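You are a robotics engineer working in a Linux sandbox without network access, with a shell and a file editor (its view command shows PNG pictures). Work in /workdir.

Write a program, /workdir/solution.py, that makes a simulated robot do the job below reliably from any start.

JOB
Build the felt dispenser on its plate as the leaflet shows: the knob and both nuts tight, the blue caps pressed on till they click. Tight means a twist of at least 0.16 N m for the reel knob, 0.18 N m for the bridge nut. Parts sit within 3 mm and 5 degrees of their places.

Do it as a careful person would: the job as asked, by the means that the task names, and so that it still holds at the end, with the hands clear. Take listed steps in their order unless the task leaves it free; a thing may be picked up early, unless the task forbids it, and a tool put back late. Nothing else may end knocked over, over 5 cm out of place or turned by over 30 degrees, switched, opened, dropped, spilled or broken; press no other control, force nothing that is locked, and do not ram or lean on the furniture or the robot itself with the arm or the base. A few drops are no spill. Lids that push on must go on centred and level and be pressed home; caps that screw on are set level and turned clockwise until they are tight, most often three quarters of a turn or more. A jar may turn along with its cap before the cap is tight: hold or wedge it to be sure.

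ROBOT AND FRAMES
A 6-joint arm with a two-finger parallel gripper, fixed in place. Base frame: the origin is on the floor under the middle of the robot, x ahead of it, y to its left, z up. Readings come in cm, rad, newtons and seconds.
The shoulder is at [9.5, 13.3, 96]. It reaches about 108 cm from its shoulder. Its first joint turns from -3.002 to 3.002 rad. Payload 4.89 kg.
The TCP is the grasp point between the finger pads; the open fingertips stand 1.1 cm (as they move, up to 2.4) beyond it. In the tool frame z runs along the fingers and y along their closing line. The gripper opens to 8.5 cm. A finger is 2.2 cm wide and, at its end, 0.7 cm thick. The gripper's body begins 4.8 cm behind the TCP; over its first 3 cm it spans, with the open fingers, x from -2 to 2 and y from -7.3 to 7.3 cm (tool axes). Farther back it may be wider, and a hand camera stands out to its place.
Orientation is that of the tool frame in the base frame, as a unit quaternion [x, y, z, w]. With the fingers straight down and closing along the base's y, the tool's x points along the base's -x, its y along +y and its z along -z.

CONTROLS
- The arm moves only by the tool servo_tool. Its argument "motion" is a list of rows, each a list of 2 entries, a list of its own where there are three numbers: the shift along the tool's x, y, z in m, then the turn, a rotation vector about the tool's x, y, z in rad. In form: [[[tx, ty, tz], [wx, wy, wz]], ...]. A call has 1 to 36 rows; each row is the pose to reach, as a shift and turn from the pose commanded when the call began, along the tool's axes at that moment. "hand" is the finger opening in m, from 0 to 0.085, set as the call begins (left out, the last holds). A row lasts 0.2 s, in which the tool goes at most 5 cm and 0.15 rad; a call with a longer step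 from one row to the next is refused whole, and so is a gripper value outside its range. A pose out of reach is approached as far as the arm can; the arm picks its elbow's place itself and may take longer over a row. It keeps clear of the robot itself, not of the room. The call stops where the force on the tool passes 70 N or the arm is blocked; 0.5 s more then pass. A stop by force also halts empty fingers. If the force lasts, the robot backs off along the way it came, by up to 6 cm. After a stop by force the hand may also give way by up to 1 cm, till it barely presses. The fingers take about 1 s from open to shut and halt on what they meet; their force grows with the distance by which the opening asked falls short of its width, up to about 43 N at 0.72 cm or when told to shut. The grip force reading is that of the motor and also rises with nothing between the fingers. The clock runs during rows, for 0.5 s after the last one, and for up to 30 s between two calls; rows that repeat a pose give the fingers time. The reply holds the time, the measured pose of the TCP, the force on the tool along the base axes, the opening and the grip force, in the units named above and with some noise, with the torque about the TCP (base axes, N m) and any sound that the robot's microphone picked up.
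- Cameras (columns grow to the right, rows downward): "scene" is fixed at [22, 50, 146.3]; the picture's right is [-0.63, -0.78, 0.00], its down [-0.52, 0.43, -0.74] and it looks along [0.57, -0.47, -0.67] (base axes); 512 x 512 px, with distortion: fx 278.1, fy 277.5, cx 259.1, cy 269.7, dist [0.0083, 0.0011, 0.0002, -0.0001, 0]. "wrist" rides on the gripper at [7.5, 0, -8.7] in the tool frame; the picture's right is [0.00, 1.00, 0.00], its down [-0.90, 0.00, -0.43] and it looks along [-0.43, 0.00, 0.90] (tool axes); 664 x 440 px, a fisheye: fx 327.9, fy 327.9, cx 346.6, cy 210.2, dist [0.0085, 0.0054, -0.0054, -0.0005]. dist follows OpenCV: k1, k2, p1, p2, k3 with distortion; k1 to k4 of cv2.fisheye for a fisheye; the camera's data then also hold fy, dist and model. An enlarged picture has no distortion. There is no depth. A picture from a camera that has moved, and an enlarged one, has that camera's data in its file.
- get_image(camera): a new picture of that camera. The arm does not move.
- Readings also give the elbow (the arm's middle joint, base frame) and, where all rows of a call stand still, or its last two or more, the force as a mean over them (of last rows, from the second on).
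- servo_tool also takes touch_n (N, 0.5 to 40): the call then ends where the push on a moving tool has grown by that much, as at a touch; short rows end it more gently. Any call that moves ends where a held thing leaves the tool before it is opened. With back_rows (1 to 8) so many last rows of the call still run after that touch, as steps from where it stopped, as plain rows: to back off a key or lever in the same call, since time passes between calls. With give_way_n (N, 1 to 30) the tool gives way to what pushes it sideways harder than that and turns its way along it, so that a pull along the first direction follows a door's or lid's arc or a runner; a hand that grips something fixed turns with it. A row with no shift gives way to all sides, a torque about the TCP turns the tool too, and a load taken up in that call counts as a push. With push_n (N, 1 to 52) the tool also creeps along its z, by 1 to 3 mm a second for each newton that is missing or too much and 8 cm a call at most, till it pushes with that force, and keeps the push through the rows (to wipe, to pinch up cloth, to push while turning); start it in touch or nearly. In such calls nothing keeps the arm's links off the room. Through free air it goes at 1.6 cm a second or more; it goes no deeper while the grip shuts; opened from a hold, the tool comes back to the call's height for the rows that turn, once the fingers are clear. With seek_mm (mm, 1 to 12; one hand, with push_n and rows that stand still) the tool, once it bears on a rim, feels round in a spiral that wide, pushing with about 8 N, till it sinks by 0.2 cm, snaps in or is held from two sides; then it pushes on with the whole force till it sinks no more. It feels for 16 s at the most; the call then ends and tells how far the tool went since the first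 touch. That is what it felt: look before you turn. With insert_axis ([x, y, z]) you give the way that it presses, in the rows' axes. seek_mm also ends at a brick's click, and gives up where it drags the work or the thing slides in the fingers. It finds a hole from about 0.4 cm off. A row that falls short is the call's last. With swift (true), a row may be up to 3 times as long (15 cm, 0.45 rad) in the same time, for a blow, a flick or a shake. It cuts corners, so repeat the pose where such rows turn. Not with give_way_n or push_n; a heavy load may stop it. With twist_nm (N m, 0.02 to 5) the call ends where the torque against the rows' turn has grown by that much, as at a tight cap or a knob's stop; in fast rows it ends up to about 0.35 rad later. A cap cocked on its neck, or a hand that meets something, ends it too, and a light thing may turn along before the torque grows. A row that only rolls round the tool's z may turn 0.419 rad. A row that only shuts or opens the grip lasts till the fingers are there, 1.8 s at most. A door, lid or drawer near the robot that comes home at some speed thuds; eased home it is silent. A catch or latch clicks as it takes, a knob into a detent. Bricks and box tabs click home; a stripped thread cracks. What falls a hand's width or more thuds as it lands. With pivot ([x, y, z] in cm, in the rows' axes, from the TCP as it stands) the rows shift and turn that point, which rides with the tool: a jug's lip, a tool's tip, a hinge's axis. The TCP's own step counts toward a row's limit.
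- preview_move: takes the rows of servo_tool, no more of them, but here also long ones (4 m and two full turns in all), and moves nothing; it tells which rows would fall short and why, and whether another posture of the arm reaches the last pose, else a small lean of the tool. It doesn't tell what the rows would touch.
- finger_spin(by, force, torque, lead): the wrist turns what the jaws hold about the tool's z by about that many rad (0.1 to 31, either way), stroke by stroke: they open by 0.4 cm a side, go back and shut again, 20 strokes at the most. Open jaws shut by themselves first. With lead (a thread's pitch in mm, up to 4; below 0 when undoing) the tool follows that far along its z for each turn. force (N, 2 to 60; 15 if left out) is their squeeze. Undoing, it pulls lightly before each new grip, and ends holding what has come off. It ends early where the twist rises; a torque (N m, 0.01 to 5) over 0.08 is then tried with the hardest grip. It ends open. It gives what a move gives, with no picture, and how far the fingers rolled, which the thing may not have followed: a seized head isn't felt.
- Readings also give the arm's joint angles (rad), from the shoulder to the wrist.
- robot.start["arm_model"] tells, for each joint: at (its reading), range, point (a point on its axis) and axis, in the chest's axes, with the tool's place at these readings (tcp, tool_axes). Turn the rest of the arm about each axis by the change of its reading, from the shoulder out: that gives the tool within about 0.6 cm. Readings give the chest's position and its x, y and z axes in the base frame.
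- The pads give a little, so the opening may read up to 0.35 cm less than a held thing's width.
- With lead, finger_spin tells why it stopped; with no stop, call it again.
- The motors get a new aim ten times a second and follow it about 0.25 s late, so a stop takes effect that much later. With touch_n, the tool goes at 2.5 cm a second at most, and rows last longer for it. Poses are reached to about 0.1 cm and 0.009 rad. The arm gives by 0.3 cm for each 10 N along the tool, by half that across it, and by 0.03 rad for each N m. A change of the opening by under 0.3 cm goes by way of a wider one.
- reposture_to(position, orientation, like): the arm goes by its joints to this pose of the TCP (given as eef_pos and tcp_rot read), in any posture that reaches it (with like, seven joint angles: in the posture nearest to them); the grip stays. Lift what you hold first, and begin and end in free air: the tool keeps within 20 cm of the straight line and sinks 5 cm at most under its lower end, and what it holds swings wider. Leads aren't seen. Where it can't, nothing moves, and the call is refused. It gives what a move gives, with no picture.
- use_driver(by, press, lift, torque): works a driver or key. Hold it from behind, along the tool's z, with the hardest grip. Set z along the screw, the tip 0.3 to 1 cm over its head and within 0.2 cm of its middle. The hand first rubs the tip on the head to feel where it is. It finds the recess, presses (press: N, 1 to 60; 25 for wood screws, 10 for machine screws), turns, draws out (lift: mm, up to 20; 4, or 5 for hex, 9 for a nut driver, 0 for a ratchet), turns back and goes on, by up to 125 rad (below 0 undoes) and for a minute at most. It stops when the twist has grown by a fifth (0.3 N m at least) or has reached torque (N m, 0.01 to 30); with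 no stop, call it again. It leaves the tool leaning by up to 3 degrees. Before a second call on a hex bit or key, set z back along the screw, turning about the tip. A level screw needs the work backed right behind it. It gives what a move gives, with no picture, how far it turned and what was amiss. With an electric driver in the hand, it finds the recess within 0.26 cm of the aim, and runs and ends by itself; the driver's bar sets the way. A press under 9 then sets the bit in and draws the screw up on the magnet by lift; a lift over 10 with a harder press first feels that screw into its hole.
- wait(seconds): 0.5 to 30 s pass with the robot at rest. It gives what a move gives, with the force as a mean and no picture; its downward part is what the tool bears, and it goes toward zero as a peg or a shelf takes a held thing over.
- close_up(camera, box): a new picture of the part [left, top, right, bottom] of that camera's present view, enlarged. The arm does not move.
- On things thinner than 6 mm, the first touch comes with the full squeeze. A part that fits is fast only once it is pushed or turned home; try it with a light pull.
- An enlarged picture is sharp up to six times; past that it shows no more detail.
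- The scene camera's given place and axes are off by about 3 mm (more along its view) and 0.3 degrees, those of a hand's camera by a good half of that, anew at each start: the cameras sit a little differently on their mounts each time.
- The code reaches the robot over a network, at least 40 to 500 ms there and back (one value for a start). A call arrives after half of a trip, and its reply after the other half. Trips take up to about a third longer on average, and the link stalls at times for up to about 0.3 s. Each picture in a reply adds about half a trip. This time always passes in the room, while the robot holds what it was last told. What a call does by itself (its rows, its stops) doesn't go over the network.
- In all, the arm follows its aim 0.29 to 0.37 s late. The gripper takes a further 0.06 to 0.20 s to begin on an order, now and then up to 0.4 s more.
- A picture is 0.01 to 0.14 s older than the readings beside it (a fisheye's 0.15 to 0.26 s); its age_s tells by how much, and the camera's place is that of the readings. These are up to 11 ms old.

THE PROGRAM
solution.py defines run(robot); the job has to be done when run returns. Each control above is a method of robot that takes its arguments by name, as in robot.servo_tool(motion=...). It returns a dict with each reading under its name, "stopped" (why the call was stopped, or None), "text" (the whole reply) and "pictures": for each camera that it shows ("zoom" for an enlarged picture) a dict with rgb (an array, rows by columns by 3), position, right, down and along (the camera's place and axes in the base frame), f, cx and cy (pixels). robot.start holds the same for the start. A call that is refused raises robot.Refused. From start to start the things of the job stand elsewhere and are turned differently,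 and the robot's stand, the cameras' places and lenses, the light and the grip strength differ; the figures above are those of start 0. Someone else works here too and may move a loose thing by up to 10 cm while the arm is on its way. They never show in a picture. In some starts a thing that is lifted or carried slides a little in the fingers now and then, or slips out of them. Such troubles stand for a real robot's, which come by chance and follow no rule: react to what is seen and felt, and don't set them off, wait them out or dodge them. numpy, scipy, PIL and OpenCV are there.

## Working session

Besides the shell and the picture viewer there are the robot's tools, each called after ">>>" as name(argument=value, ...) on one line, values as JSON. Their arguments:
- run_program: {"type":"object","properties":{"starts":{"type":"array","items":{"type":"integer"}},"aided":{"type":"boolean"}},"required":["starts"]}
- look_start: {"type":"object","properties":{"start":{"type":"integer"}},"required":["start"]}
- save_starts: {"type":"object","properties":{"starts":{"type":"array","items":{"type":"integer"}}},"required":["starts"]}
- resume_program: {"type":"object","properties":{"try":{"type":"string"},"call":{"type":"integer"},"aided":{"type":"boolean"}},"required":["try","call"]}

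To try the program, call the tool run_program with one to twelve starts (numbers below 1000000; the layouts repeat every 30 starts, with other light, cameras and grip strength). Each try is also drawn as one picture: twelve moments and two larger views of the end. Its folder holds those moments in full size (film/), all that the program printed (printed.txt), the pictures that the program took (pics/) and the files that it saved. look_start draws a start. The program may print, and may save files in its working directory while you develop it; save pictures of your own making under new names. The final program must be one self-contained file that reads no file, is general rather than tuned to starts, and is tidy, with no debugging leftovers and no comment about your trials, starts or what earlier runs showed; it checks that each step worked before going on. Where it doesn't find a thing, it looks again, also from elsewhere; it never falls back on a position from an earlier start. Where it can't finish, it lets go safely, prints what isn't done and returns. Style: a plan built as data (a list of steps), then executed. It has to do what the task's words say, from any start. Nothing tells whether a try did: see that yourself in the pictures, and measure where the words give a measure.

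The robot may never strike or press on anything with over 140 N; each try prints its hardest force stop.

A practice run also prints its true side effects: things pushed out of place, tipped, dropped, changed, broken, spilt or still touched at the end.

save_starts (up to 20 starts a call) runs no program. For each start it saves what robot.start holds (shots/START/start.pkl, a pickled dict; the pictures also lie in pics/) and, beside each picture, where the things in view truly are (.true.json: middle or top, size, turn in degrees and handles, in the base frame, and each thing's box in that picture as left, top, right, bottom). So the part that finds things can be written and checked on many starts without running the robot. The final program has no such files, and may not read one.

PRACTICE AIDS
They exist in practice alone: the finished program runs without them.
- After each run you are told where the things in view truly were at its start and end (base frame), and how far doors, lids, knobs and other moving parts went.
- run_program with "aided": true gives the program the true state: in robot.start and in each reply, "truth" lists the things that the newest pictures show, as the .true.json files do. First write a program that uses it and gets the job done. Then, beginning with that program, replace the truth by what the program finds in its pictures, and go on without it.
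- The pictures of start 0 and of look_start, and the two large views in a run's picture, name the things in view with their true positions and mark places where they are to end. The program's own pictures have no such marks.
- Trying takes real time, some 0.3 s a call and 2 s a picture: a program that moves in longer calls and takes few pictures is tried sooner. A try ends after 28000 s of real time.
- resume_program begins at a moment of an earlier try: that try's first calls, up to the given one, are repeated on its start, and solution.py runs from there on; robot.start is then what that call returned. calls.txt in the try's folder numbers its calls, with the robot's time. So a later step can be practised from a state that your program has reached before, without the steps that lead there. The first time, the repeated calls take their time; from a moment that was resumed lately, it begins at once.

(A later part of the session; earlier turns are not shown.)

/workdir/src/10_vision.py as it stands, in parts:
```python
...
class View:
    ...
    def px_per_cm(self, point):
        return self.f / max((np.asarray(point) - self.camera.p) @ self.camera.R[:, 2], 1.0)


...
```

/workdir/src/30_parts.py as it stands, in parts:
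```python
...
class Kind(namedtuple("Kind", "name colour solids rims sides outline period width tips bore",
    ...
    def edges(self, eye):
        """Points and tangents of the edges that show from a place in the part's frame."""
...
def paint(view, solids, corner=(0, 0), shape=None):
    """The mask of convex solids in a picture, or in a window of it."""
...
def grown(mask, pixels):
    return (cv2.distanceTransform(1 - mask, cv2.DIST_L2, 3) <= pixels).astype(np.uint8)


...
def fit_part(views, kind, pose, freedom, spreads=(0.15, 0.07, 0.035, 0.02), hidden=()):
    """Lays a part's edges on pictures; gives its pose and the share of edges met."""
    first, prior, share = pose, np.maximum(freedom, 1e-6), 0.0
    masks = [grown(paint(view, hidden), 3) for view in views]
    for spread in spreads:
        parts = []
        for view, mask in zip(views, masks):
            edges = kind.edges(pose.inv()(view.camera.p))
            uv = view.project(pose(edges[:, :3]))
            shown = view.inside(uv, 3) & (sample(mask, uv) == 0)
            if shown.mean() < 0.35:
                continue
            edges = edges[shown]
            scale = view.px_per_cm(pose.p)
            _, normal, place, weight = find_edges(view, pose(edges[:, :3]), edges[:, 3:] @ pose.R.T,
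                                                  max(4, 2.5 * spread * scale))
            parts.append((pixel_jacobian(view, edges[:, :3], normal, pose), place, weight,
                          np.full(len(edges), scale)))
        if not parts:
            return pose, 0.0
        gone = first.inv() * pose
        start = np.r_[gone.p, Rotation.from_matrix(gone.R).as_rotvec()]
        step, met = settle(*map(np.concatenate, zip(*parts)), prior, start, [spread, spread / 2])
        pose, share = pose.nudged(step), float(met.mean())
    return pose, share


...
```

```bash
cd /workdir && cat dev/dbg.py dev/lib.py dev/fl.py dev/f2.py dev/rep.py dev/e2.py dev/show.py dev/mk.sh
```

```text
import pickle as _pk, time as _tm, traceback as _tb
_KEPT=[]; _LOG=open('dbg.txt','w'); _R=[None,0,0]; _SN={}
def DBG(*a): print(f'[{_R[1]} {_R[2]:.0f}s]',*a,file=_LOG,flush=True)
def KEEP(*a): _KEPT.append((_R[1],)+a)
def TEXT(r):
    skip=('time','eef_pos','tcp_rot','wrist_force','opening','gripper_force','joint angles','elbow','joints allow','chest','mean force','ft_torque','stopped')
    return ((r['stopped'] or '').replace('; the commanded pose now lies on the row\'s line, as far along as the tool got','')+''.join(' | '+l for l in r['text'].split('\n') if l and not l.startswith(skip)))
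def _plain(x):
    if isinstance(x,Pose): return ('Pose',x.p,x.R)
    if isinstance(x,Kind): return ('Kind',x.name)
    if isinstance(x,Sighting): return ('Sighting',[_plain(y) for y in x])
    if isinstance(x,(BenchMap,Reach)): return (type(x).__name__,_plain(x.__dict__))
    if isinstance(x,dict): return {k:_plain(v) for k,v in x.items()}
    if isinstance(x,list): return [_plain(v) for v in x]
    return x
def _back(x):
    if isinstance(x,tuple) and x and isinstance(x[0],str):
        if x[0]=='Pose': return Pose(*x[1:])
        if x[0]=='Kind': return [k for k in KINDS if k.name==x[1]][0]
        if x[0]=='Sighting': return Sighting(*_back(x[1]))
        if x[0] in('BenchMap','Reach'):
            o=object.__new__(globals()[x[0]]); o.__dict__.update(_back(x[1])); return o
    if isinstance(x,dict): return {k:_back(v) for k,v in x.items()}
    if isinstance(x,list): return [_back(v) for v in x]
    return x
def SNAP(b):
    c={k:v for k,v in b.cell.__dict__.items() if k!='arm'}
    a={k:v for k,v in b.arm.__dict__.items() if k in('lens','reach','mount','offset','twist')}
    _SN[_R[1]]=(_plain(c),_plain(a)); DBG('--- step',len(b.cell.built))
class _Spy:
    def __init__(s,r): s._r=r; s.start=r.start; s.Refused=r.Refused
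    def __getattr__(s,n):
        f=getattr(s._r,n)
        def g(**k):
            r=f(**k); _R[1]+=1; _R[2]=r.get('time',_R[2])
            t=TEXT(r) if n=='servo_tool' else ''
            if n=='servo_tool' and t and 'changed by as much' not in t and 'push_n' not in k: DBG('      ~',{a:b for a,b in k.items() if a!='motion'},t)
            return r
        return g
_run=run
def run(robot):
    t=_tm.process_time(); w=_tm.time()
    try: _run(_Spy(robot))
    except Exception: DBG(_tb.format_exc())
    finally:
        DBG('cpu',round(_tm.process_time()-t),'wall',round(_tm.time()-w)); _pk.dump(_KEPT,open('kept.pkl','wb')); _pk.dump(_SN,open('snap.pkl','wb'))
import glob,numpy as np,cv2,pickle
from scipy.spatial.transform import Rotation
from scipy import ndimage
from collections import namedtuple
for _f in sorted(glob.glob('/workdir/src/*.py')): exec(compile(open(_f).read(),_f,'exec'))
def overlay(view,pts,col=(255,0,255),img=None,s=1):
    im=(cv2.resize(view.rgb,None,fx=s,fy=s,interpolation=cv2.INTER_CUBIC) if img is None else img)
    for u,v in view.project(pts):
        if abs(u)<3000 and abs(v)<3000: cv2.circle(im,(int(((u+.5)*s-.5)*16),int(((v+.5)*s-.5)*16)),12,col,-1,cv2.LINE_AA,4)
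    return im
def save(ims,cols,name='/workdir/pics/a.png',flip=False):
    h=max(i.shape[0] for i in ims); w=max(i.shape[1] for i in ims); rows=-(-len(ims)//cols)
    W=np.zeros((rows*h,cols*w,3),np.uint8)
    for k,i in enumerate(ims):
        if flip: i=i[::-1,::-1]
        W[k//cols*h:k//cols*h+i.shape[0],k%cols*w:k%cols*w+i.shape[1]]=i
    cv2.imwrite(name,W[...,::-1])
import json,os
def rundir(r): return r if os.path.isdir(str(r)) else glob.glob(f'/workdir/runs/*{r}')[-1]
def piclist(run):
    d=rundir(run)
    calls=[int(l.split()[0]) for l in open(d+'/calls.txt') if 'close_up' in l or 'get_image' in l]
    fs=sorted((f for f in glob.glob(d+'/pics/*.png') if not os.path.basename(f).startswith('000')),key=lambda f:int(os.path.basename(f).split('_')[0]))
    return dict(zip(calls[-len(fs):],fs))
def loadpic(f):
    p=json.load(open(f[:-3]+'json')); p['rgb']=cv2.imread(f)[...,::-1].copy(); return p
def pic(run,call): return loadpic(piclist(run)[call])
def snap(run,call=None):
    """Cell and arm stand-ins of a run, at the last snapshot before a call."""
    g=globals()
    if '_back' not in g:
        s=open('/workdir/dev/dbg.py').read(); exec(s[s.index('def _back'):s.index('def SNAP')],g)
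    S=pickle.load(open(rundir(run)+'/snap.pkl','rb'))
    k=max(c for c in S if call is None or c<=call)
    arm=object.__new__(Arm); arm.__dict__.update(_back(S[k][1]))
    cell=object.__new__(Cell); cell.__dict__.update(_back(S[k][0])); cell.arm=arm
    b=object.__new__(Builder); b.arm=arm; b.cell=cell; b.held=None
    return b
def DBG(*a): print(*a)
def KEEP(*a): pass
def show(items,cols=3,size=600,flip=False):
    save([cv2.resize(pic(r,c)['rgb'],(size,size),interpolation=cv2.INTER_AREA) for r,c in items],cols,flip=flip)
exec(open('/workdir/dev/lib.py').read())
def fallen(batch='018'):
    out=[]
    for d in sorted(glob.glob(f'/workdir/runs/{batch}_*')):
        K=[k for k in pickle.load(open(d+'/kept.pkl','rb')) if k[1]=='fallen']
        for i in range(0,len(K)-3,4):
            out.append(dict(run=d,calls=[k[0] for k in K[i:i+4]],kind=[x for x in KINDS if x.name==K[i][2]][0],t=K[i][3]))
    return out
def crop(v,c,r,size=260):
    u,w=v.project(c); h=r*v.px_per_cm(c); s=size/(2*h)
    return cv2.warpAffine(v.rgb,np.array([[s,0,size/2-u*s],[0,s,size/2-w*s]]),(size,size),flags=cv2.INTER_AREA)
exec(open('/workdir/dev/fl.py').read())
import time,sys
F=fallen(); ims=[]
sel=[int(a) for a in sys.argv[1:]] or range(len(F))
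for n in sel:
    f=F[n]; kind=f['kind']; c=np.array(f['t']['centre'])
    b=snap(f['run'],f['calls'][0]); cell=b.cell
    V=[View(pic(f['run'],k),b.arm.mount) for k in f['calls']]
    hidden=plate_solids(cell.plate)[1:]+[s for t in cell.built+[l for l in cell.loose] if np.linalg.norm(t.middle-c)>1 for s in t.solids]
    t0=time.time()
    pts=[np.r_[c[:2]+[.7,-.5],z] for z in (cell.level,cell.level+3)]
    s=fit_fallen(V[2:],kind,pts,hidden)
    mid=s.middle if kind is not PAWL else s.pose([2.07,0,1.4])
    tilt=np.degrees(s.pose.tilt); tt=f['t']['tilt']
    if kind.reversible: tilt=min(tilt,180-tilt); tt=min(tt,180-tt)
    bad=np.linalg.norm(mid-c)>.5 or abs(tilt-tt)>10
    print(n,kind.name[:9],'z%.1f'%(c[2]-cell.level),tt,'|',(mid-c).round(1),round(tilt),round(s.score,2),'%.1fs'%(time.time()-t0),'BAD'*int(bad))
    if len(sys.argv)>1:
        for v in V[2:]:
            v.rgb=overlay(v,s.pose(kind.edges(s.pose.inv()(v.camera.p))[:,:3])); im=crop(v,c,max(kind.radius,kind.height/2)+1.3,266); cv2.putText(im,str(n),(3,14),0,.5,(255,255,0)); ims.append(im)
if ims: save(ims,6)
import sys,glob,re
import numpy as np
def nums(s): return [float(x) for x in re.findall(r'-?\d+\.\d*|-?\d+',s)]
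for d in sorted(glob.glob(f'/workdir/runs/{sys.argv[1]}_*')):
    print('==',d.split('/')[-1]); cur=''
    for l in open(d+'/dbg.txt'):
        l=l.rstrip(); m=re.match(r'(\[\d+ \d+s\]) +(\S+)(.*)',l)
        if not m:
            if 'Error' in l or 'Unfinished' in l: print('    ',l)
            continue
        t,k,rest=m.groups(); n=nums(rest); show=False
        if k=='grip':
            cur=rest.split('[')[0].strip(); show=len(n)<8 or any(n[4:7]) or n[2]<.3
        elif k=='near': show=n[2]<.65 or max(map(abs,n[:2]))>.3
        elif k=='held': show=max(map(abs,n[:3]))>.17 or max(map(abs,n[3:5]))>1.2 or n[6]<.7
        elif k=='down': show=n[2]>.15 or max(map(abs,n[3:6]))>10
        elif k=='check': show=abs(n[2])>.17 or n[4]<.62 or (abs(n[3])>1.5 and 'knob' not in cur)
        elif k=='done': show='False' in rest
        elif k=='plate': show=n[-1]<.8
        elif k=='leaflet': show='None' in rest
        elif k=='loose': show=rest.count('(')!=17; rest=' %d'%rest.count('(')
        elif k=='press': show='snap' not in rest
        elif k=='spin': show=bool(re.search('heard|crack',rest)) or ('rolled' in rest and not re.search(r'[\d.] +(the twist at the wrist rose to the torque asked for)? ?\| fingers',rest))
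        elif k in('closed','hover','touch','---'): show=False
        else: show=True
        if show: print('  ',t,cur,'|',k,rest[:int(sys.argv[2]) if len(sys.argv)>2 else 170])

def run(robot):
    b=Builder(robot); arm,cell=b.arm,b.cell; cell.explore()
    rng=np.random.default_rng(int(robot.start['eef_pos'][0]*1000))
    def scene(): return robot.get_image(camera='scene').get('truth',[])
    for i,step in enumerate(PLAN):
        SNAP(b); kind=step.kind
        try:
            b.fetch(step)
            others=[np.array(t['centre']) for t in scene() if t['name']==kind.name and np.linalg.norm(np.array(t['centre'])-arm.tcp.p)>4.5]
            goal=b.best_placing(step,b.held[1],cell.obstacles())[1].shifted(up(step.entry-step.seat+1))
            shape=b.held[1](np.vstack(kind.solids))
            boxes=np.vstack([hand_boxes(arm.opening),(shape[:,0].min(),shape[:,0].max(),0,abs(shape[:,1]).max(),shape[:,2].max())])
            r,a=cell.route(goal,boxes,3.0,0); way=r+a
            k=int(rng.integers(max(len(r),len(way)//3),len(way)))
            arm.move(*way[:k],step=3.15,rest=0)
            at=cell.plate.inv()((arm.tcp*b.held[1]).p)
            arm.move(*way[k:],step=3.15,opening=kind.width+0.8); b.held=None
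            robot.wait(seconds=3)
            ts=[t for t in scene() if t['name']==kind.name and all(np.linalg.norm(np.array(t['centre'])-o)>0.7 for o in others)]
            if not ts: DBG('D',kind.name,at.round(1),'gone/unlisted',arm.heard[-30:]); continue
            t=ts[0]; c=np.array(t['centre']); q=cell.plate.inv()(c)
            DBG('D',kind.name,at.round(1),'->',q.round(1),'tilt',t.get('tilt'))
            if q[2]<-5: continue
            if t.get('tilt',0)>10 or q[2]>0:
                for turn,dist,rad in ((0,45,19),(0,32,12.5),(1.2,26,8),(-1.2,26,8)):
                    cell.travel(arm.viewpoint(c+np.r_[rng.normal(size=2)*rad/5,0],dist,cell.heading+turn),opening=8.5)
                    v=arm.close_view(c,rad); KEEP('fallen',kind.name,t)
                size=np.array(t['size']); R=np.eye(3)
                cell.fixed=np.vstack([cell.fixed,skin([block(*[(c[j]-size[j]/2,c[j]+size[j]/2) for j in range(3)])])])
                if q[2]>0 and min(np.hypot(*(q[:2]-np.array(s.place))) for s in PLAN[i:])<4.5: continue
                continue
            cell.take_in(cell.view_bench(c,32,12.5))
            if step.finish=='screw' and i>5 and len(cell.built)<11: continue
            if all(any(np.allclose(s.pose.p,b.seat_of(o).p) for s in cell.built) for o in PLAN[:i] if o.place==step.place or (kind is BAR and o.kind is SPACER)):
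                b.carry_out(step)
        except (Unfinished,Lost) as e:
            DBG('D skip',kind.name,repr(e)); b.held=None
Cell.wanted=lambda self: KINDS
import sys
exec(open('/workdir/dev/lib.py').read())
# show.py cols size run:call,call ...
show([(a.split(':')[0],int(c)) for a in sys.argv[3:] for c in a.split(':')[1].split(',')],int(sys.argv[1]),int(sys.argv[2]),True)
#!/bin/bash
cat /workdir/src/*.py "$@" > /workdir/solution.py
python3 -m py_compile /workdir/solution.py
```

```bash
cd /workdir && python3 - <<'E'
import re
p='src/30_parts.py'; s=open(p).read()
s=s.replace("""    masks = [grown(paint(view, hidden), 3) for view in views]
    for spread in spreads:
""","""    masks = [grown(paint(view, hidden), 3) for view in views]
    scale = max(view.px_per_cm(pose.p) for view in views)
    for spread in spreads:
""")
s=s.replace("""            edges = edges[shown]
            scale = view.px_per_cm(pose.p)
""","""            edges = edges[shown]
""")
open(p,'w').write(s)
E
dev/mk.sh dev/dbg.py; time python3 dev/f2.py
```

```text
0 ratchet w z4.1 0 | [ 0.1 -0.  -1.4] 176 0.46 1.0s BAD
1 pawl z4.5 0 | [ 0.  -0.1  0.1] 1 0.51 1.2s 
2 reel flan z2.7 18 | [ 0.  -0.1 -0.3] 18 0.79 0.8s 
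3 felt reel z1.2 0 | [ 0.1 -0.  -0.2] 0 0.97 0.8s 
4 reel knob z1.7 90 | [ 0.1 -0.1 -0.3] 90 0.64 1.0s 
5 pinch rol z1.6 0 | [ 0.1 -0.1 -0.2] 1 0.93 0.9s 
6 knurled r z4.6 90 | [ 0.  -0.1 -0.2] 90 0.92 0.8s 
7 spacer z1.0 90 | [ 0.1 -0.  -0.1] 89 0.85 0.8s 
8 spacer z4.0 90 | [ 0.  -0.1 -0.2] 88 0.81 0.8s 
9 bridge ba z4.3 90 | [ 0.8 -0.4 -0.9] 13 0.22 1.0s BAD
10 guide rol z1.6 90 | [ 0.1 -0.1 -0.1] 90 0.74 0.9s 
11 guide rol z7.0 2 | [ 0.  -0.1 -0.1] 2 0.6 0.8s 
12 axle cap z9.0 0 | [ 0.  -0.  -0.4] 92 0.36 0.9s BAD
13 axle cap z1.0 90 | [ 0.  -0.1 -0.1] 89 0.71 1.0s 
14 ratchet w z1.1 180 | [-0.  -0.1  0.1] 13 0.57 0.9s BAD
15 reel knob z1.5 180 | [-0.1  0.1 -0.2] 177 0.66 0.9s 
16 knurled r z4.6 90 | [-0.1 -0.  -0.3] 90 0.92 0.9s 
17 spacer z1.0 90 | [-0.1 -0.  -0.2] 89 0.88 0.8s 
18 bridge ba z2.0 16 | [-0.   0.  -0.2] 15 0.68 0.9s 
19 bridge nu z1.4 90 | [-0.7  2.1 -0.7] 93 0.61 0.9s BAD
20 guide rol z4.6 0 | [-0.  -0.  -0.1] 1 0.97 0.7s 
21 axle cap z4.0 90 | [-0.1  0.  -0.2] 89 0.79 0.9s 
22 ratchet w z1.1 180 | [ 0.1  0.  -0.1] 7 0.84 0.9s BAD
23 pawl z0.8 90 | [-0.  0. -0.] 90 0.92 1.2s 
24 felt reel z2.7 35 | [ 0.1  0.1 -0.1] 20 0.35 0.8s BAD
25 reel flan z4.4 0 | [ 0.   0.  -0.1] 0 0.68 0.8s 
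26 reel knob z1.9 95 | [ 0.3 -0.2  0.6] 85 0.38 0.8s BAD
27 knurled r z1.6 90 | [0.1 0.  0. ] 90 0.9 0.7s 
28 spacer z1.0 90 | [ 0.  -0.  -0.1] 84 0.85 0.8s 
29 spacer z1.0 90 | [-0.  0. -0.] 89 0.83 0.7s 
30 bridge ba z3.0 18 | [ 0.1  0.1 -0. ] 18 0.81 0.8s 
31 bridge nu z4.1 0 | [ 0.2  0.1 -0. ] 8 0.74 0.9s 
32 guide rol z6.5 0 | [-0.  -0.   0.1] 0 0.6 0.7s 
33 axle cap z4.0 90 | [0. 0. 0.] 88 0.73 0.9s 
34 pawl z3.8 90 | [ 0.1 -0.  -0. ] 90 0.86 1.2s 
35 reel flan z2.9 21 | [ 0.1 -0.  -0.1] 20 0.91 0.8s 
36 felt reel z2.6 34 | [-1.8  0.6 -0.6] 85 0.36 0.7s BAD
37 reel knob z1.7 90 | [ 0.1  0.  -0.2] 90 0.62 1.0s 
38 pinch rol z1.6 0 | [ 0.   0.  -0.1] 1 0.89 0.8s 
39 knurled r z4.6 0 | [ 0.1  0.1 -0. ] 0 0.88 0.7s 
40 spacer z8.6 1 | [ 1.5  0.5 -5.8] 86 0.37 0.8s BAD
41 spacer z2.6 36 | [ 0.4  1.3 -1.5] 4 0.35 0.9s BAD
42 bridge ba z10.8 10 | [ 0.1  0.  -0.2] 11 0.83 0.9s 
43 bridge nu z13.4 9 | [  1.4   0.4 -11.4] 85 0.28 0.9s BAD
44 bridge nu z4.1 0 | [ 0.1  0.  -0. ] 1 0.88 1.0s 
45 guide rol z4.6 90 | [0.  0.  0.1] 90 0.56 0.8s 
46 axle cap z4.0 90 | [ 0.1  0.1 -0. ] 91 0.73 0.9s 
47 axle cap z9.2 36 | [ 0.9  1.5 -4.7] 91 0.22 0.9s BAD
48 reel flan z11.8 36 | [  0.7  -0.5 -10.5] 0 0.0 0.4s BAD
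49 felt reel z5.9 90 | [-0.  -0.1 -0. ] 90 0.85 0.9s 
50 reel flan z3.0 24 | [-0.  -0.1  0. ] 25 0.65 0.8s 
51 reel knob z12.4 0 | [  2.   -2.9 -12.1] 93 0.29 0.9s BAD
52 knurled r z4.5 90 | [-0.1 -0.   0. ] 90 0.83 0.8s 
53 spacer z0.9 90 | [-0.1 -0.1 -0. ] 89 0.8 0.9s 
54 spacer z5.5 0 | [-0.  -0.   0.2] 0 0.36 0.8s 
55 bridge ba z0.6 0 | [-0.  -0.1  0. ] 1 0.92 1.0s 
56 bridge nu z1.3 90 | [-2.7 -2.  -0.4] 179 0.78 1.1s BAD
57 guide rol z4.5 0 | [-0.  -0.1  0.1] 0 0.87 0.7s 
58 guide rol z1.5 90 | [-0.  -0.2  0.1] 90 0.79 0.8s 
59 axle cap z3.8 0 | [-0.1 -0.   0.1] 1 0.85 0.9s 
60 ratchet w z4.0 0 | [ 0.   0.1 -0. ] 2 0.91 0.9s 
61 felt reel z2.4 30 | [-0.1  0.  -0.1] 31 0.82 0.8s 
62 reel flan z2.7 20 | [-0.1  0.  -0.1] 20 0.9 0.9s 
63 reel knob z1.4 66 | [-0.1  0.  -0.1] 68 0.59 1.0s 
64 pinch rol z1.5 90 | [-0.1  0.  -0.1] 89 0.86 0.8s 
65 knurled r z6.4 0 | [ 0.   0.1 -0.1] 0 0.62 0.8s 
66 spacer z0.9 90 | [-0.  0. -0.] 90 0.84 0.8s 
67 spacer z0.9 90 | [-0.1  0.1 -0.1] 89 0.82 0.9s 
68 bridge ba z3.6 0 | [-0.   0.  -0.1] 0 0.85 1.0s 
69 bridge nu z10.9 0 | [-0.   0.1  0. ] 1 0.72 0.9s 
70 guide rol z4.5 0 | [-0.   0.1  0. ] 1 0.92 0.8s 
71 axle cap z5.0 0 | [-0.2  0.1  0.2] 8 0.56 0.9s /workdir/src/10_vision.py:118: RuntimeWarning: invalid value encountered in arccos
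  t = facing + side * np.arccos(r / away)
/workdir/src/35_fallen.py:53: RuntimeWarning: invalid value encountered in cast
  bins = np.round(np.arctan2(du, -dv) / np.pi * self.BINS).astype(int) % self.BINS
/workdir/src/35_fallen.py:57: RuntimeWarning: invalid value encountered in cast
  corners = np.clip(np.round(pixels).astype(int) + self.PAD - shift, 0, np.array(self.maps.shape[:0:-1]) - side)

real	1m7.672s
user	1m3.597s
sys	0m3.528s
```

>>> run_program(starts=[23,24,25,26,27,28,29,46,51,52,45,44])

```text
start 23: the program ran to its end; ended at 972 s after 297 calls; force stops 0; side effects: none; picture: runs/019_start23/film.png
truly, at the start (base frame, cm): ratchet wheel middle [47.2, 14.3, 75.0], turned 99.0 degrees; pawl middle [82.7, 19.3, 75.4], turned -39.0 degrees; reel flange middle [60.8, 20.7, 75.3], turned -117.0 degrees; reel flange middle [64.8, 40.4, 75.3], turned 7.0 degrees; felt reel middle [72.9, 19.3, 75.1], turned 97.0 degrees; guide roller middle [51.2, -23.7, 75.5], turned -57.0 degrees; spacer middle [70.6, -7.6, 76.5], turned 27.0 degrees; guide roller middle [46.4, -47.0, 75.5], turned 85.0 degrees; spacer middle [65.7, -46.4, 76.5], turned -30.0 degrees; knurled roller middle [45.7, -11.8, 75.5], turned 153.0 degrees; pinch roller middle [58.5, -41.9, 75.5], turned -156.0 degrees; bridge bar middle [73.7, -31.0, 74.6], turned -142.0 degrees; reel knob middle [77.2, 6.9, 75.5], turned -114.0 degrees; axle cap middle [44.7, -18.2, 74.8], turned -169.0 degrees; bridge nut middle [51.9, -51.5, 75.0], turned 41.0 degrees; axle cap middle [48.1, -38.0, 74.8], turned 130.0 degrees
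truly, at the end (base frame, cm): pawl middle [54.8, -0.3, 78.4], turned 72.0 degrees; reel flange middle [59.0, 3.5, 82.8], turned -141.0 degrees; reel flange middle [59.0, 3.5, 80.3], turned -28.0 degrees; felt reel middle [59.0, 3.5, 80.4], turned 81.0 degrees; guide roller middle [57.0, -16.8, 80.4], turned -22.0 degrees; guide roller middle [64.0, -4.5, 80.4], turned 95.0 degrees; spacer middle [52.8, -10.5, 79.5], turned 5.0 degrees; knurled roller middle [60.7, -10.5, 80.4], turned 168.0 degrees; pinch roller middle [57.4, -10.5, 80.4], turned -121.0 degrees; bridge bar middle [59.0, -10.5, 82.6], turned -90.0 degrees; reel knob middle [59.0, 3.5, 85.6], turned -117.0 degrees; axle cap middle [57.0, -16.8, 82.8], turned -154.0 degrees; bridge nut middle [52.8, -10.5, 84.2], turned 66.0 degrees; axle cap middle [64.0, -4.5, 82.8], turned 164.0 degrees; bridge nut middle [65.2, -10.5, 84.2], turned -152.0 degrees; leaflet middle [93.7, -8.0, 87.3], turned -97.0 degrees
The felt dispenser is built.

start 24: the program ran to its end; ended at 1027 s after 327 calls; force stops 0; side effects: none; picture: runs/019_start24/film.png
truly, at the start (base frame, cm): ratchet wheel middle [73.7, 11.7, 75.0], turned -114.0 degrees; pawl middle [60.0, 19.2, 75.4], turned 51.0 degrees; reel flange middle [88.2, 27.6, 75.3], turned 80.0 degrees; reel flange middle [70.9, 23.2, 75.3], turned -77.0 degrees; felt reel middle [62.3, -9.6, 75.1], turned 45.0 degrees; guide roller middle [71.5, -53.7, 75.5], turned -2.0 degrees; spacer middle [70.3, -58.7, 76.5], turned -86.0 degrees; guide roller middle [91.4, -8.4, 75.5], turned -147.0 degrees; spacer middle [66.6, -30.9, 76.5], turned -134.0 degrees; knurled roller middle [84.2, -15.8, 75.5], turned 84.0 degrees; pinch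 roller middle [62.9, -36.6, 75.5], turned -78.0 degrees; bridge bar middle [85.7, -30.5, 74.6], turned -101.0 degrees; reel knob middle [71.9, 39.1, 75.5], turned -5.0 degrees; axle cap middle [74.3, -27.6, 74.8], turned -47.0 degrees; bridge nut middle [79.8, -37.7, 75.0], turned 139.0 degrees; axle cap middle [87.4, -50.2, 74.8], turned 108.0 degrees
truly, at the end (base frame, cm): pawl middle [69.9, -5.3, 78.4], turned 72.0 degrees; reel flange middle [74.0, -1.5, 80.3], turned 71.0 degrees; reel flange middle [74.0, -1.5, 82.8], turned -92.0 degrees; guide roller middle [79.0, -9.5, 80.4], turned -12.0 degrees; spacer middle [80.2, -15.5, 79.5], turned -41.0 degrees; guide roller middle [72.0, -21.8, 80.4], turned -143.0 degrees; spacer middle [67.9, -15.5, 79.5], turned -104.0 degrees; knurled roller middle [75.6, -15.4, 80.4], turned 84.0 degrees; pinch roller middle [72.4, -15.5, 80.4], turned -47.0 degrees; bridge bar middle [74.0, -15.5, 82.6], turned -90.0 degrees; reel knob middle [74.0, -1.5, 85.6], turned -55.0 degrees; axle cap middle [79.0, -9.5, 82.8], turned 18.0 degrees; bridge nut middle [67.8, -15.5, 84.2], turned 140.0 degrees; axle cap middle [72.0, -21.8, 82.8], turned 141.0 degrees; bridge nut middle [80.2, -15.5, 84.2], turned 34.0 degrees; leaflet middle [109.1, -9.1, 87.3], turned -95.0 degrees
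The felt dispenser is built.

start 25: the program ran to its end; ended at 1126 s after 328 calls; force stops 0; side effects: none; picture: runs/019_start25/film.png
truly, at the start (base frame, cm): ratchet wheel middle [53.7, 30.1, 75.0], turned -125.0 degrees; pawl middle [55.6, 48.5, 75.4], turned -37.0 degrees; reel flange middle [68.4, 34.3, 75.3], turned -8.0 degrees; reel flange middle [67.6, 59.4, 75.3], turned -21.0 degrees; felt reel middle [74.6, 45.3, 75.1], turned -178.0 degrees; guide roller middle [81.6, 5.0, 75.5], turned -134.0 degrees; spacer middle [63.1, -41.2, 76.5], turned 109.0 degrees; guide roller middle [70.6, -12.0, 75.5], turned 167.0 degrees; spacer middle [73.0, -31.9, 76.5], turned 171.0 degrees; knurled roller middle [79.7, -8.5, 75.5], turned -179.0 degrees; pinch roller middle [52.6, 5.5, 75.5], turned 133.0 degrees; bridge bar middle [80.1, -20.3, 74.6], turned -32.0 degrees; reel knob middle [85.1, 41.9, 75.5], turned 50.0 degrees; axle cap middle [52.4, -8.5, 74.8], turned 96.0 degrees; bridge nut middle [64.8, -8.1, 75.0], turned 17.0 degrees; axle cap middle [61.5, -26.9, 74.8], turned -20.0 degrees
truly, at the end (base frame, cm): pawl middle [59.8, 14.7, 78.4], turned 72.0 degrees; reel flange middle [64.0, 18.5, 80.3], turned -29.0 degrees; reel flange middle [64.0, 18.6, 82.8], turned -59.0 degrees; guide roller middle [62.0, -1.8, 80.4], turned -159.0 degrees; spacer middle [70.2, 4.6, 79.5], turned 150.0 degrees; guide roller middle [69.0, 10.5, 80.4], turned 132.0 degrees; spacer middle [57.8, 4.6, 79.5], turned -164.0 degrees; knurled roller middle [65.6, 4.5, 80.4], turned -174.0 degrees; pinch roller middle [62.3, 4.6, 80.4], turned 128.0 degrees; bridge bar middle [64.0, 4.5, 82.6], turned -90.0 degrees; reel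 knob middle [64.0, 18.5, 85.6], turned 3.0 degrees; axle cap middle [69.0, 10.5, 82.8], turned 111.0 degrees; bridge nut middle [70.2, 4.5, 84.2], turned 52.0 degrees; axle cap middle [62.0, -1.8, 82.8], turned 6.0 degrees; bridge nut middle [57.8, 4.5, 84.2], turned 51.0 degrees; leaflet middle [99.4, 8.1, 87.3], turned -92.0 degrees
The felt dispenser is built.

start 26: the program ran to its end; ended at 1206 s after 340 calls; force stops 0; side effects: none; picture: runs/019_start26/film.png
truly, at the start (base frame, cm): ratchet wheel middle [63.2, 47.5, 75.0], turned -108.0 degrees; pawl middle [60.0, 34.0, 75.4], turned 111.0 degrees; reel flange middle [96.4, 35.5, 75.3], turned 8.0 degrees; reel flange middle [80.6, 37.1, 75.3], turned 49.0 degrees; felt reel middle [82.2, 20.3, 75.1], turned -156.0 degrees; guide roller middle [84.6, -21.9, 75.5], turned 75.0 degrees; spacer middle [65.4, -20.8, 76.5], turned 148.0 degrees; guide roller middle [65.0, -36.1, 75.5], turned 92.0 degrees; spacer middle [84.8, -8.4, 76.5], turned -136.0 degrees; knurled roller middle [83.6, 6.7, 75.5], turned 20.0 degrees; pinch roller middle [71.7, -45.6, 75.5], turned 102.0 degrees; bridge bar middle [72.8, -24.2, 74.6], turned 17.0 degrees; reel knob middle [63.2, 24.1, 75.5], turned 126.0 degrees; bridge nut middle [62.8, -30.2, 75.0], turned -179.0 degrees; axle cap middle [70.8, -13.5, 74.8], turned 127.0 degrees; bridge nut middle [54.1, -11.9, 75.0], turned -117.0 degrees
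truly, at the end (base frame, cm): pawl middle [64.9, 9.7, 78.4], turned 72.0 degrees; reel flange middle [69.0, 13.4, 82.8], turned -9.0 degrees; reel flange middle [69.0, 13.6, 80.3], turned 33.0 degrees; felt reel middle [69.0, 13.6, 80.4], turned -170.0 degrees; guide roller middle [67.0, -6.8, 80.4], turned 45.0 degrees; spacer middle [62.8, -0.5, 79.5], turned 173.0 degrees; guide roller middle [74.0, 5.5, 80.4], turned 77.0 degrees; spacer middle [75.2, -0.5, 79.5], turned -125.0 degrees; knurled roller middle [70.6, -0.5, 80.4], turned 15.0 degrees; pinch roller middle [67.3, -0.5, 80.4], turned 132.0 degrees; bridge bar middle [69.1, -0.5, 82.6], turned 90.0 degrees; reel knob middle [69.0, 13.5, 85.6], turned 128.0 degrees; axle cap middle [67.0, -6.8, 82.8], turned 18.0 degrees; bridge nut middle [62.8, -0.5, 84.2], turned -175.0 degrees; axle cap middle [74.0, 5.5, 82.8], turned 143.0 degrees; bridge nut middle [75.2, -0.5, 84.2], turned -125.0 degrees
The felt dispenser is built.

start 27: the program ran to its end; ended at 1076 s after 326 calls; force stops 0; side effects: none; picture: runs/019_start27/film.png
truly, at the start (base frame, cm): ratchet wheel middle [49.9, 42.9, 75.0], turned -144.0 degrees; pawl middle [44.8, 31.1, 75.4], turned 75.0 degrees; reel flange middle [53.7, 31.1, 75.3], turned -84.0 degrees; reel flange middle [61.6, 43.5, 75.3], turned 109.0 degrees; felt reel middle [70.6, 12.5, 75.1], turned -57.0 degrees; guide roller middle [46.2, 14.8, 75.5], turned -156.0 degrees; spacer middle [72.9, 0.5, 76.5], turned 12.0 degrees; guide roller middle [60.1, -13.4, 75.5], turned 116.0 degrees; spacer middle [74.5, 5.0, 76.5], turned -11.0 degrees; knurled roller middle [73.3, -18.2, 75.5], turned 14.0 degrees; pinch roller middle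 [43.8, -7.2, 75.5], turned 162.0 degrees; bridge bar middle [53.5, -27.8, 74.6], turned 112.0 degrees; reel knob middle [80.8, 29.1, 75.5], turned -31.0 degrees; axle cap middle [43.1, -25.8, 74.8], turned 53.0 degrees; bridge nut middle [73.6, -10.7, 75.0], turned -175.0 degrees; axle cap middle [64.0, -18.3, 74.8], turned -144.0 degrees
truly, at the end (base frame, cm): pawl middle [54.8, 14.7, 78.4], turned 73.0 degrees; reel flange middle [59.0, 18.5, 80.3], turned -108.0 degrees; reel flange middle [59.0, 18.6, 82.8], turned 78.0 degrees; guide roller middle [57.0, -1.8, 80.4], turned -166.0 degrees; spacer middle [65.2, 4.5, 79.5], turned 12.0 degrees; guide roller middle [64.0, 10.5, 80.4], turned 86.0 degrees; spacer middle [52.8, 4.5, 79.5], turned -16.0 degrees; knurled roller middle [60.6, 4.5, 80.4], turned 29.0 degrees; pinch roller middle [57.3, 4.6, 80.4], turned 169.0 degrees; bridge bar middle [59.1, 4.5, 82.6], turned 90.0 degrees; reel knob middle [59.0, 18.5, 85.6], turned -31.0 degrees; axle cap middle [64.0, 10.5, 82.8], turned 86.0 degrees; bridge nut middle [52.8, 4.5, 84.2], turned 173.0 degrees; axle cap middle [57.0, -1.8, 82.8], turned -128.0 degrees; bridge nut middle [65.2, 4.5, 84.2], turned 47.0 degrees; leaflet middle [91.0, 0.6, 87.3], turned -91.0 degrees
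The felt dispenser is built.

start 28: the program ran to its end; ended at 1137 s after 327 calls; force stops 0; side effects: none; picture: runs/019_start28/film.png
truly, at the start (base frame, cm): ratchet wheel middle [52.5, 32.3, 75.0], turned -96.0 degrees; pawl middle [69.8, 38.5, 75.4], turned -101.0 degrees; reel flange middle [62.1, 28.6, 75.3], turned -94.0 degrees; reel flange middle [77.6, 53.2, 75.3], turned -161.0 degrees; felt reel middle [61.2, 51.3, 75.1], turned -56.0 degrees; guide roller middle [51.8, -36.7, 75.5], turned 140.0 degrees; spacer middle [86.5, -22.6, 76.5], turned -157.0 degrees; guide roller middle [61.2, -27.3, 75.5], turned 64.0 degrees; spacer middle [49.7, -0.7, 76.5], turned 67.0 degrees; knurled roller middle [72.3, -16.4, 75.5], turned 37.0 degrees; pinch roller middle [80.9, -34.3, 75.5], turned -99.0 degrees; bridge bar middle [62.3, -46.4, 74.6], turned 64.0 degrees; reel knob middle [80.6, 3.3, 75.5], turned 42.0 degrees; bridge nut middle [60.2, -20.6, 75.0], turned -69.0 degrees; axle cap middle [71.3, -24.8, 74.8], turned -170.0 degrees; bridge nut middle [54.7, -28.3, 75.0], turned 152.0 degrees
truly, at the end (base frame, cm): pawl middle [59.8, 9.8, 78.4], turned 72.0 degrees; reel flange middle [64.0, 13.6, 82.8], turned -115.0 degrees; reel flange middle [64.0, 13.5, 80.3], turned 169.0 degrees; guide roller middle [62.0, -6.8, 80.4], turned 175.0 degrees; spacer middle [70.2, -0.5, 79.5], turned -137.0 degrees; guide roller middle [69.0, 5.6, 80.4], turned 44.0 degrees; spacer middle [57.8, -0.5, 79.5], turned 67.0 degrees; knurled roller middle [65.7, -0.5, 80.4], turned 52.0 degrees; pinch roller middle [62.4, -0.5, 80.4], turned -74.0 degrees; bridge bar middle [64.0, -0.5, 82.6], turned 90.0 degrees;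 reel knob middle [64.0, 13.5, 85.6], turned 62.0 degrees; axle cap middle [73.1, -1.5, 74.8], turned -8.0 degrees; bridge nut middle [57.8, -0.5, 84.2], turned -63.0 degrees; axle cap middle [69.0, 5.5, 82.8], turned -145.0 degrees; bridge nut middle [70.2, -0.5, 84.2], turned 162.0 degrees
Stopped: no axle cap was found. Not done: axle cap (panel 13)

start 29: the program ran to its end; ended at 1059 s after 327 calls; force stops 0; side effects: none; picture: runs/019_start29/film.png
truly, at the start (base frame, cm): ratchet wheel middle [49.6, 38.7, 75.0], turned -61.0 degrees; pawl middle [76.6, 35.9, 75.4], turned -60.0 degrees; reel flange middle [66.1, 30.8, 75.3], turned -149.0 degrees; reel flange middle [79.7, 50.9, 75.3], turned -20.0 degrees; felt reel middle [77.3, 9.9, 75.1], turned 65.0 degrees; guide roller middle [53.3, 6.8, 75.5], turned 45.0 degrees; spacer middle [64.3, -31.4, 76.5], turned 159.0 degrees; guide roller middle [86.3, -20.0, 75.5], turned 113.0 degrees; spacer middle [56.5, -22.6, 76.5], turned 6.0 degrees; knurled roller middle [60.4, -40.1, 75.5], turned 44.0 degrees; pinch roller middle [49.9, -3.4, 75.5], turned 164.0 degrees; bridge bar middle [74.8, -18.2, 74.6], turned -144.0 degrees; reel knob middle [54.2, 22.7, 75.5], turned -112.0 degrees; axle cap middle [58.8, -34.9, 74.8], turned 87.0 degrees; bridge nut middle [51.5, -26.5, 75.0], turned -127.0 degrees; axle cap middle [60.7, -14.5, 74.8], turned 115.0 degrees
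truly, at the end (base frame, cm): ratchet wheel middle [64.0, 13.5, 78.0], turned -96.0 degrees; pawl middle [59.9, 9.7, 78.4], turned 72.0 degrees; reel flange middle [64.0, 13.5, 80.3], turned -169.0 degrees; reel flange middle [64.0, 13.5, 82.8], turned -50.0 degrees; felt reel middle [64.1, 13.6, 80.4], turned 65.0 degrees; guide roller middle [62.0, -6.7, 80.4], turned 0.0 degrees; spacer middle [70.2, -0.5, 79.5], turned -171.0 degrees; guide roller middle [69.0, 5.5, 80.4], turned -177.0 degrees; spacer middle [57.8, -0.5, 79.5], turned 31.0 degrees; knurled roller middle [65.7, -0.5, 80.4], turned 84.0 degrees; pinch roller middle [62.3, -0.5, 80.4], turned 174.0 degrees; bridge bar middle [64.0, -0.5, 82.6], turned -90.0 degrees; reel knob middle [64.0, 13.5, 85.6], turned -171.0 degrees; axle cap middle [62.0, -6.8, 82.8], turned 122.0 degrees; bridge nut middle [57.8, -0.5, 84.2], turned -121.0 degrees; axle cap middle [69.0, 5.5, 82.8], turned 166.0 degrees
The felt dispenser is built.

start 46: the program ran to its end; ended at 1123 s after 319 calls; force stops 0; side effects: none; picture: runs/019_start46/film.png
truly, at the start (base frame, cm): ratchet wheel middle [79.2, 26.5, 75.0], turned 88.0 degrees; pawl middle [54.7, 17.7, 75.4], turned -140.0 degrees; reel flange middle [67.7, 24.2, 75.3], turned -57.0 degrees; reel flange middle [77.7, 42.9, 75.3], turned -84.0 degrees; felt reel middle [90.0, 38.2, 75.1], turned 98.0 degrees; guide roller middle [64.4, -36.1, 75.5], turned -6.0 degrees; spacer middle [81.1, 7.7, 76.5], turned -56.0 degrees; guide roller middle [80.8, -4.6, 75.5], turned -83.0 degrees; spacer middle [80.4, -21.5, 76.5], turned -23.0 degrees; knurled roller middle [58.6, 1.1, 75.5], turned 132.0 degrees; pinch roller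 middle [81.4, -49.4, 75.5], turned -159.0 degrees; bridge bar middle [87.4, -32.6, 74.6], turned 107.0 degrees; reel knob middle [57.2, 33.0, 75.5], turned 15.0 degrees; axle cap middle [72.5, -45.6, 74.8], turned -18.0 degrees; bridge nut middle [75.2, -37.7, 75.0], turned 34.0 degrees; axle cap middle [56.5, -40.4, 74.8], turned 124.0 degrees
truly, at the end (base frame, cm): pawl middle [64.8, 4.7, 78.4], turned 72.0 degrees; reel flange middle [69.0, 8.6, 82.8], turned -82.0 degrees; reel flange middle [69.0, 8.5, 80.3], turned -120.0 degrees; guide roller middle [67.0, -11.8, 80.4], turned -21.0 degrees; spacer middle [75.2, -5.4, 79.5], turned -76.0 degrees; guide roller middle [74.0, 0.6, 80.4], turned 32.0 degrees; spacer middle [62.9, -5.5, 79.5], turned -13.0 degrees; knurled roller middle [70.7, -5.5, 80.4], turned 132.0 degrees; pinch roller middle [67.4, -5.4, 80.4], turned -129.0 degrees; bridge bar middle [68.9, -5.4, 82.6], turned 90.0 degrees; reel knob middle [69.0, 8.5, 85.6], turned 4.0 degrees; axle cap middle [67.0, -11.8, 82.8], turned 7.0 degrees; bridge nut middle [75.2, -5.5, 84.2], turned 42.0 degrees; axle cap middle [74.0, 0.5, 82.8], turned 155.0 degrees; bridge nut middle [62.8, -5.5, 84.2], turned 38.0 degrees; leaflet middle [102.8, 9.9, 87.3], turned -87.0 degrees
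The felt dispenser is built.

start 51: the program ran to its end; ended at 1233 s after 334 calls; force stops 0; side effects: none; picture: runs/019_start51/film.png
truly, at the start (base frame, cm): ratchet wheel middle [60.4, 17.9, 75.0], turned 23.0 degrees; pawl middle [88.8, 27.6, 75.4], turned 86.0 degrees; reel flange middle [79.0, 20.3, 75.3], turned -74.0 degrees; reel flange middle [67.3, 42.4, 75.3], turned -73.0 degrees; felt reel middle [83.5, -1.2, 75.1], turned -16.0 degrees; guide roller middle [72.4, -28.6, 75.5], turned 95.0 degrees; spacer middle [56.1, 0.3, 76.5], turned -118.0 degrees; guide roller middle [57.8, -24.4, 75.5], turned -94.0 degrees; spacer middle [62.1, -37.3, 76.5], turned 142.0 degrees; knurled roller middle [66.9, -33.1, 75.5], turned -109.0 degrees; pinch roller middle [74.2, -36.8, 75.5], turned 52.0 degrees; bridge bar middle [93.5, -36.5, 74.6], turned -131.0 degrees; reel knob middle [86.0, 10.8, 75.5], turned -40.0 degrees; axle cap middle [78.4, -29.2, 74.8], turned -91.0 degrees; bridge nut middle [64.6, -27.4, 75.0], turned -147.0 degrees; axle cap middle [55.0, -46.5, 74.8], turned 157.0 degrees
truly, at the end (base frame, cm): ratchet wheel middle [69.0, 3.6, 78.0], turned 10.0 degrees; pawl middle [64.8, -0.3, 78.4], turned 72.0 degrees; reel flange middle [69.0, 3.6, 80.3], turned -89.0 degrees; reel flange middle [69.0, 3.5, 82.8], turned -108.0 degrees; felt reel middle [69.0, 3.6, 80.4], turned -15.0 degrees; guide roller middle [67.0, -16.8, 80.4], turned 115.0 degrees; spacer middle [62.8, -10.5, 79.5], turned -125.0 degrees; guide roller middle [74.0, -4.4, 80.4], turned -114.0 degrees; spacer middle [75.2, -10.4, 79.5], turned 167.0 degrees; knurled roller middle [70.7, -10.5, 80.4], turned -84.0 degrees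; pinch roller middle [67.3, -10.5, 80.4], turned 76.0 degrees; bridge bar middle [69.0, -10.4, 82.6], turned -90.0 degrees; reel knob middle [69.0, 3.5, 85.6], turned -58.0 degrees; axle cap middle [67.0, -16.8, 82.8], turned -76.0 degrees; bridge nut middle [75.2, -10.5, 84.2], turned -139.0 degrees; axle cap middle [74.0, -4.5, 82.8], turned -171.0 degrees
The felt dispenser is built.

start 52: the program ran to its end; ended at 1169 s after 333 calls; force stops 0; side effects: none; picture: runs/019_start52/film.png
truly, at the start (base frame, cm): ratchet wheel middle [59.5, 21.1, 75.0], turned 117.0 degrees; pawl middle [58.4, -3.7, 75.4], turned -92.0 degrees; reel flange middle [58.0, 39.4, 75.3], turned -166.0 degrees; reel flange middle [85.4, 42.5, 75.3], turned -144.0 degrees; felt reel middle [75.5, 23.7, 75.1], turned -1.0 degrees; guide roller middle [76.2, -52.3, 75.5], turned -4.0 degrees; spacer middle [89.0, -11.3, 76.5], turned -73.0 degrees; guide roller middle [80.6, -21.5, 75.5], turned -65.0 degrees; spacer middle [75.4, -18.2, 76.5], turned -160.0 degrees; knurled roller middle [55.5, -45.1, 75.5], turned -39.0 degrees; pinch roller middle [58.3, -18.2, 75.5], turned 112.0 degrees; bridge bar middle [85.6, -42.9, 74.6], turned 119.0 degrees; reel knob middle [74.5, 31.6, 75.5], turned 123.0 degrees; axle cap middle [85.9, -19.6, 74.8], turned 24.0 degrees; bridge nut middle [81.3, -7.0, 75.0], turned -178.0 degrees; axle cap middle [69.8, -24.0, 74.8], turned -146.0 degrees
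truly, at the end (base frame, cm): pawl middle [64.9, 4.7, 78.4], turned 72.0 degrees; reel flange middle [69.0, 8.5, 82.8], turned 164.0 degrees; reel flange middle [69.0, 8.5, 80.3], turned -163.0 degrees; guide roller middle [67.1, -11.8, 80.4], turned 37.0 degrees; spacer middle [75.2, -5.5, 79.5], turned -63.0 degrees; guide roller middle [74.0, 0.5, 80.4], turned -95.0 degrees; spacer middle [62.8, -5.5, 79.5], turned -140.0 degrees; knurled roller middle [70.7, -5.5, 80.4], turned 1.0 degrees; pinch roller middle [67.3, -5.4, 80.4], turned 117.0 degrees; bridge bar middle [69.0, -5.4, 82.6], turned 90.0 degrees; reel knob middle [69.0, 8.5, 85.6], turned 127.0 degrees; axle cap middle [67.0, -11.8, 82.8], turned 40.0 degrees; bridge nut middle [62.8, -5.5, 84.2], turned -36.0 degrees; axle cap middle [74.0, 0.5, 82.8], turned -120.0 degrees; bridge nut middle [75.2, -5.5, 84.2], turned 38.0 degrees; leaflet middle [104.2, -0.6, 87.3], turned -96.0 degrees
The felt dispenser is built.

start 45: the program ran to its end; ended at 1056 s after 346 calls; force stops 0; side effects: none; picture: runs/019_start45/film.png
truly, at the start (base frame, cm): ratchet wheel middle [60.3, 20.4, 75.0], turned -150.0 degrees; pawl middle [71.8, 31.3, 75.4], turned -139.0 degrees; reel flange middle [95.7, 33.8, 75.3], turned -114.0 degrees; reel flange middle [82.2, 40.5, 75.3], turned 4.0 degrees; felt reel middle [70.1, 41.7, 75.1], turned -49.0 degrees; guide roller middle [81.4, -25.6, 75.5], turned -123.0 degrees; spacer middle [80.5, -16.4, 76.5], turned 93.0 degrees; guide roller middle [58.4, -0.3, 75.5], turned 97.0 degrees; spacer middle [66.7, -53.4, 76.5], turned -1.0 degrees; knurled roller middle [64.1, -22.7, 75.5], turned -85.0 degrees; pinch roller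 middle [62.8, -27.7, 75.5], turned 103.0 degrees; bridge bar middle [56.3, -33.9, 74.6], turned -4.0 degrees; reel knob middle [80.7, 15.9, 75.5], turned 20.0 degrees; bridge nut middle [79.7, -6.6, 75.0], turned -61.0 degrees; bridge nut middle [58.3, -7.2, 75.0], turned -153.0 degrees
truly, at the end (base frame, cm): pawl middle [64.9, 4.7, 78.4], turned 72.0 degrees; reel flange middle [69.0, 8.6, 82.8], turned -130.0 degrees; reel flange middle [69.0, 8.5, 80.3], turned -17.0 degrees; guide roller middle [74.0, 0.5, 80.4], turned -158.0 degrees; spacer middle [62.8, -5.4, 79.5], turned 107.0 degrees; guide roller middle [67.0, -11.7, 80.4], turned 137.0 degrees; spacer middle [75.2, -5.5, 79.5], turned 43.0 degrees; knurled roller middle [70.7, -5.4, 80.4], turned -65.0 degrees; pinch roller middle [67.4, -5.5, 80.4], turned 158.0 degrees; bridge bar middle [68.9, -5.4, 82.6], turned 90.0 degrees; reel knob middle [69.0, 8.5, 85.6], turned -57.0 degrees; axle cap middle [74.0, 0.5, 82.8], turned 91.0 degrees; bridge nut middle [75.2, -5.5, 84.2], turned -91.0 degrees; axle cap middle [67.0, -11.8, 82.8], turned -20.0 degrees; bridge nut middle [62.8, -5.5, 84.2], turned -177.0 degrees; leaflet middle [102.1, 0.7, 87.3], turned -81.0 degrees
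The felt dispenser is built.

start 44: the program ran to its end; ended at 1007 s after 303 calls; force stops 0; side effects: none; picture: runs/019_start44/film.png
truly, at the start (base frame, cm): ratchet wheel middle [42.2, 50.8, 75.0], turned 71.0 degrees; pawl middle [53.5, 53.3, 75.4], turned -26.0 degrees; reel flange middle [51.9, 29.7, 75.3], turned 139.0 degrees; reel flange middle [66.1, 51.7, 75.3], turned -117.0 degrees; felt reel middle [67.8, 2.6, 75.1], turned 174.0 degrees; guide roller middle [59.5, -16.3, 75.5], turned -168.0 degrees; spacer middle [40.7, -24.3, 76.5], turned 81.0 degrees; guide roller middle [50.2, -25.7, 75.5], turned 136.0 degrees; spacer middle [41.5, 5.9, 76.5], turned 171.0 degrees; knurled roller middle [49.6, -15.8, 75.5], turned 141.0 degrees; pinch roller middle [68.9, -12.8, 75.5], turned 90.0 degrees; bridge bar middle [74.0, -17.8, 74.6], turned 4.0 degrees; reel knob middle [69.8, 25.6, 75.5], turned 10.0 degrees; axle cap middle [63.5, -29.5, 74.8], turned 81.0 degrees; bridge nut middle [40.8, -3.0, 75.0], turned -164.0 degrees; axle cap middle [57.7, -22.2, 74.8], turned 16.0 degrees
truly, at the end (base frame, cm): pawl middle [49.9, 9.8, 78.4], turned 72.0 degrees; reel flange middle [54.0, 13.5, 82.8], turned 114.0 degrees; reel flange middle [54.0, 13.6, 80.3], turned -157.0 degrees; felt reel middle [54.0, 13.5, 80.4], turned 173.0 degrees; guide roller middle [52.0, -6.7, 80.4], turned 162.0 degrees; spacer middle [60.2, -0.5, 79.5], turned 116.0 degrees; guide roller middle [59.0, 5.5, 80.4], turned 131.0 degrees; spacer middle [47.8, -0.5, 79.5], turned 167.0 degrees; knurled roller middle [55.6, -0.5, 80.4], turned 161.0 degrees; pinch roller middle [52.3, -0.5, 80.4], turned 100.0 degrees; bridge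 bar middle [54.0, -0.5, 82.6], turned 90.0 degrees; reel knob middle [54.0, 13.5, 85.6], turned 12.0 degrees; axle cap middle [52.0, -6.8, 82.8], turned 110.0 degrees; bridge nut middle [47.8, -0.5, 84.2], turned -180.0 degrees; axle cap middle [59.0, 5.5, 82.8], turned 40.0 degrees; bridge nut middle [60.2, -0.5, 84.2], turned -21.0 degrees
The felt dispenser is built.
```

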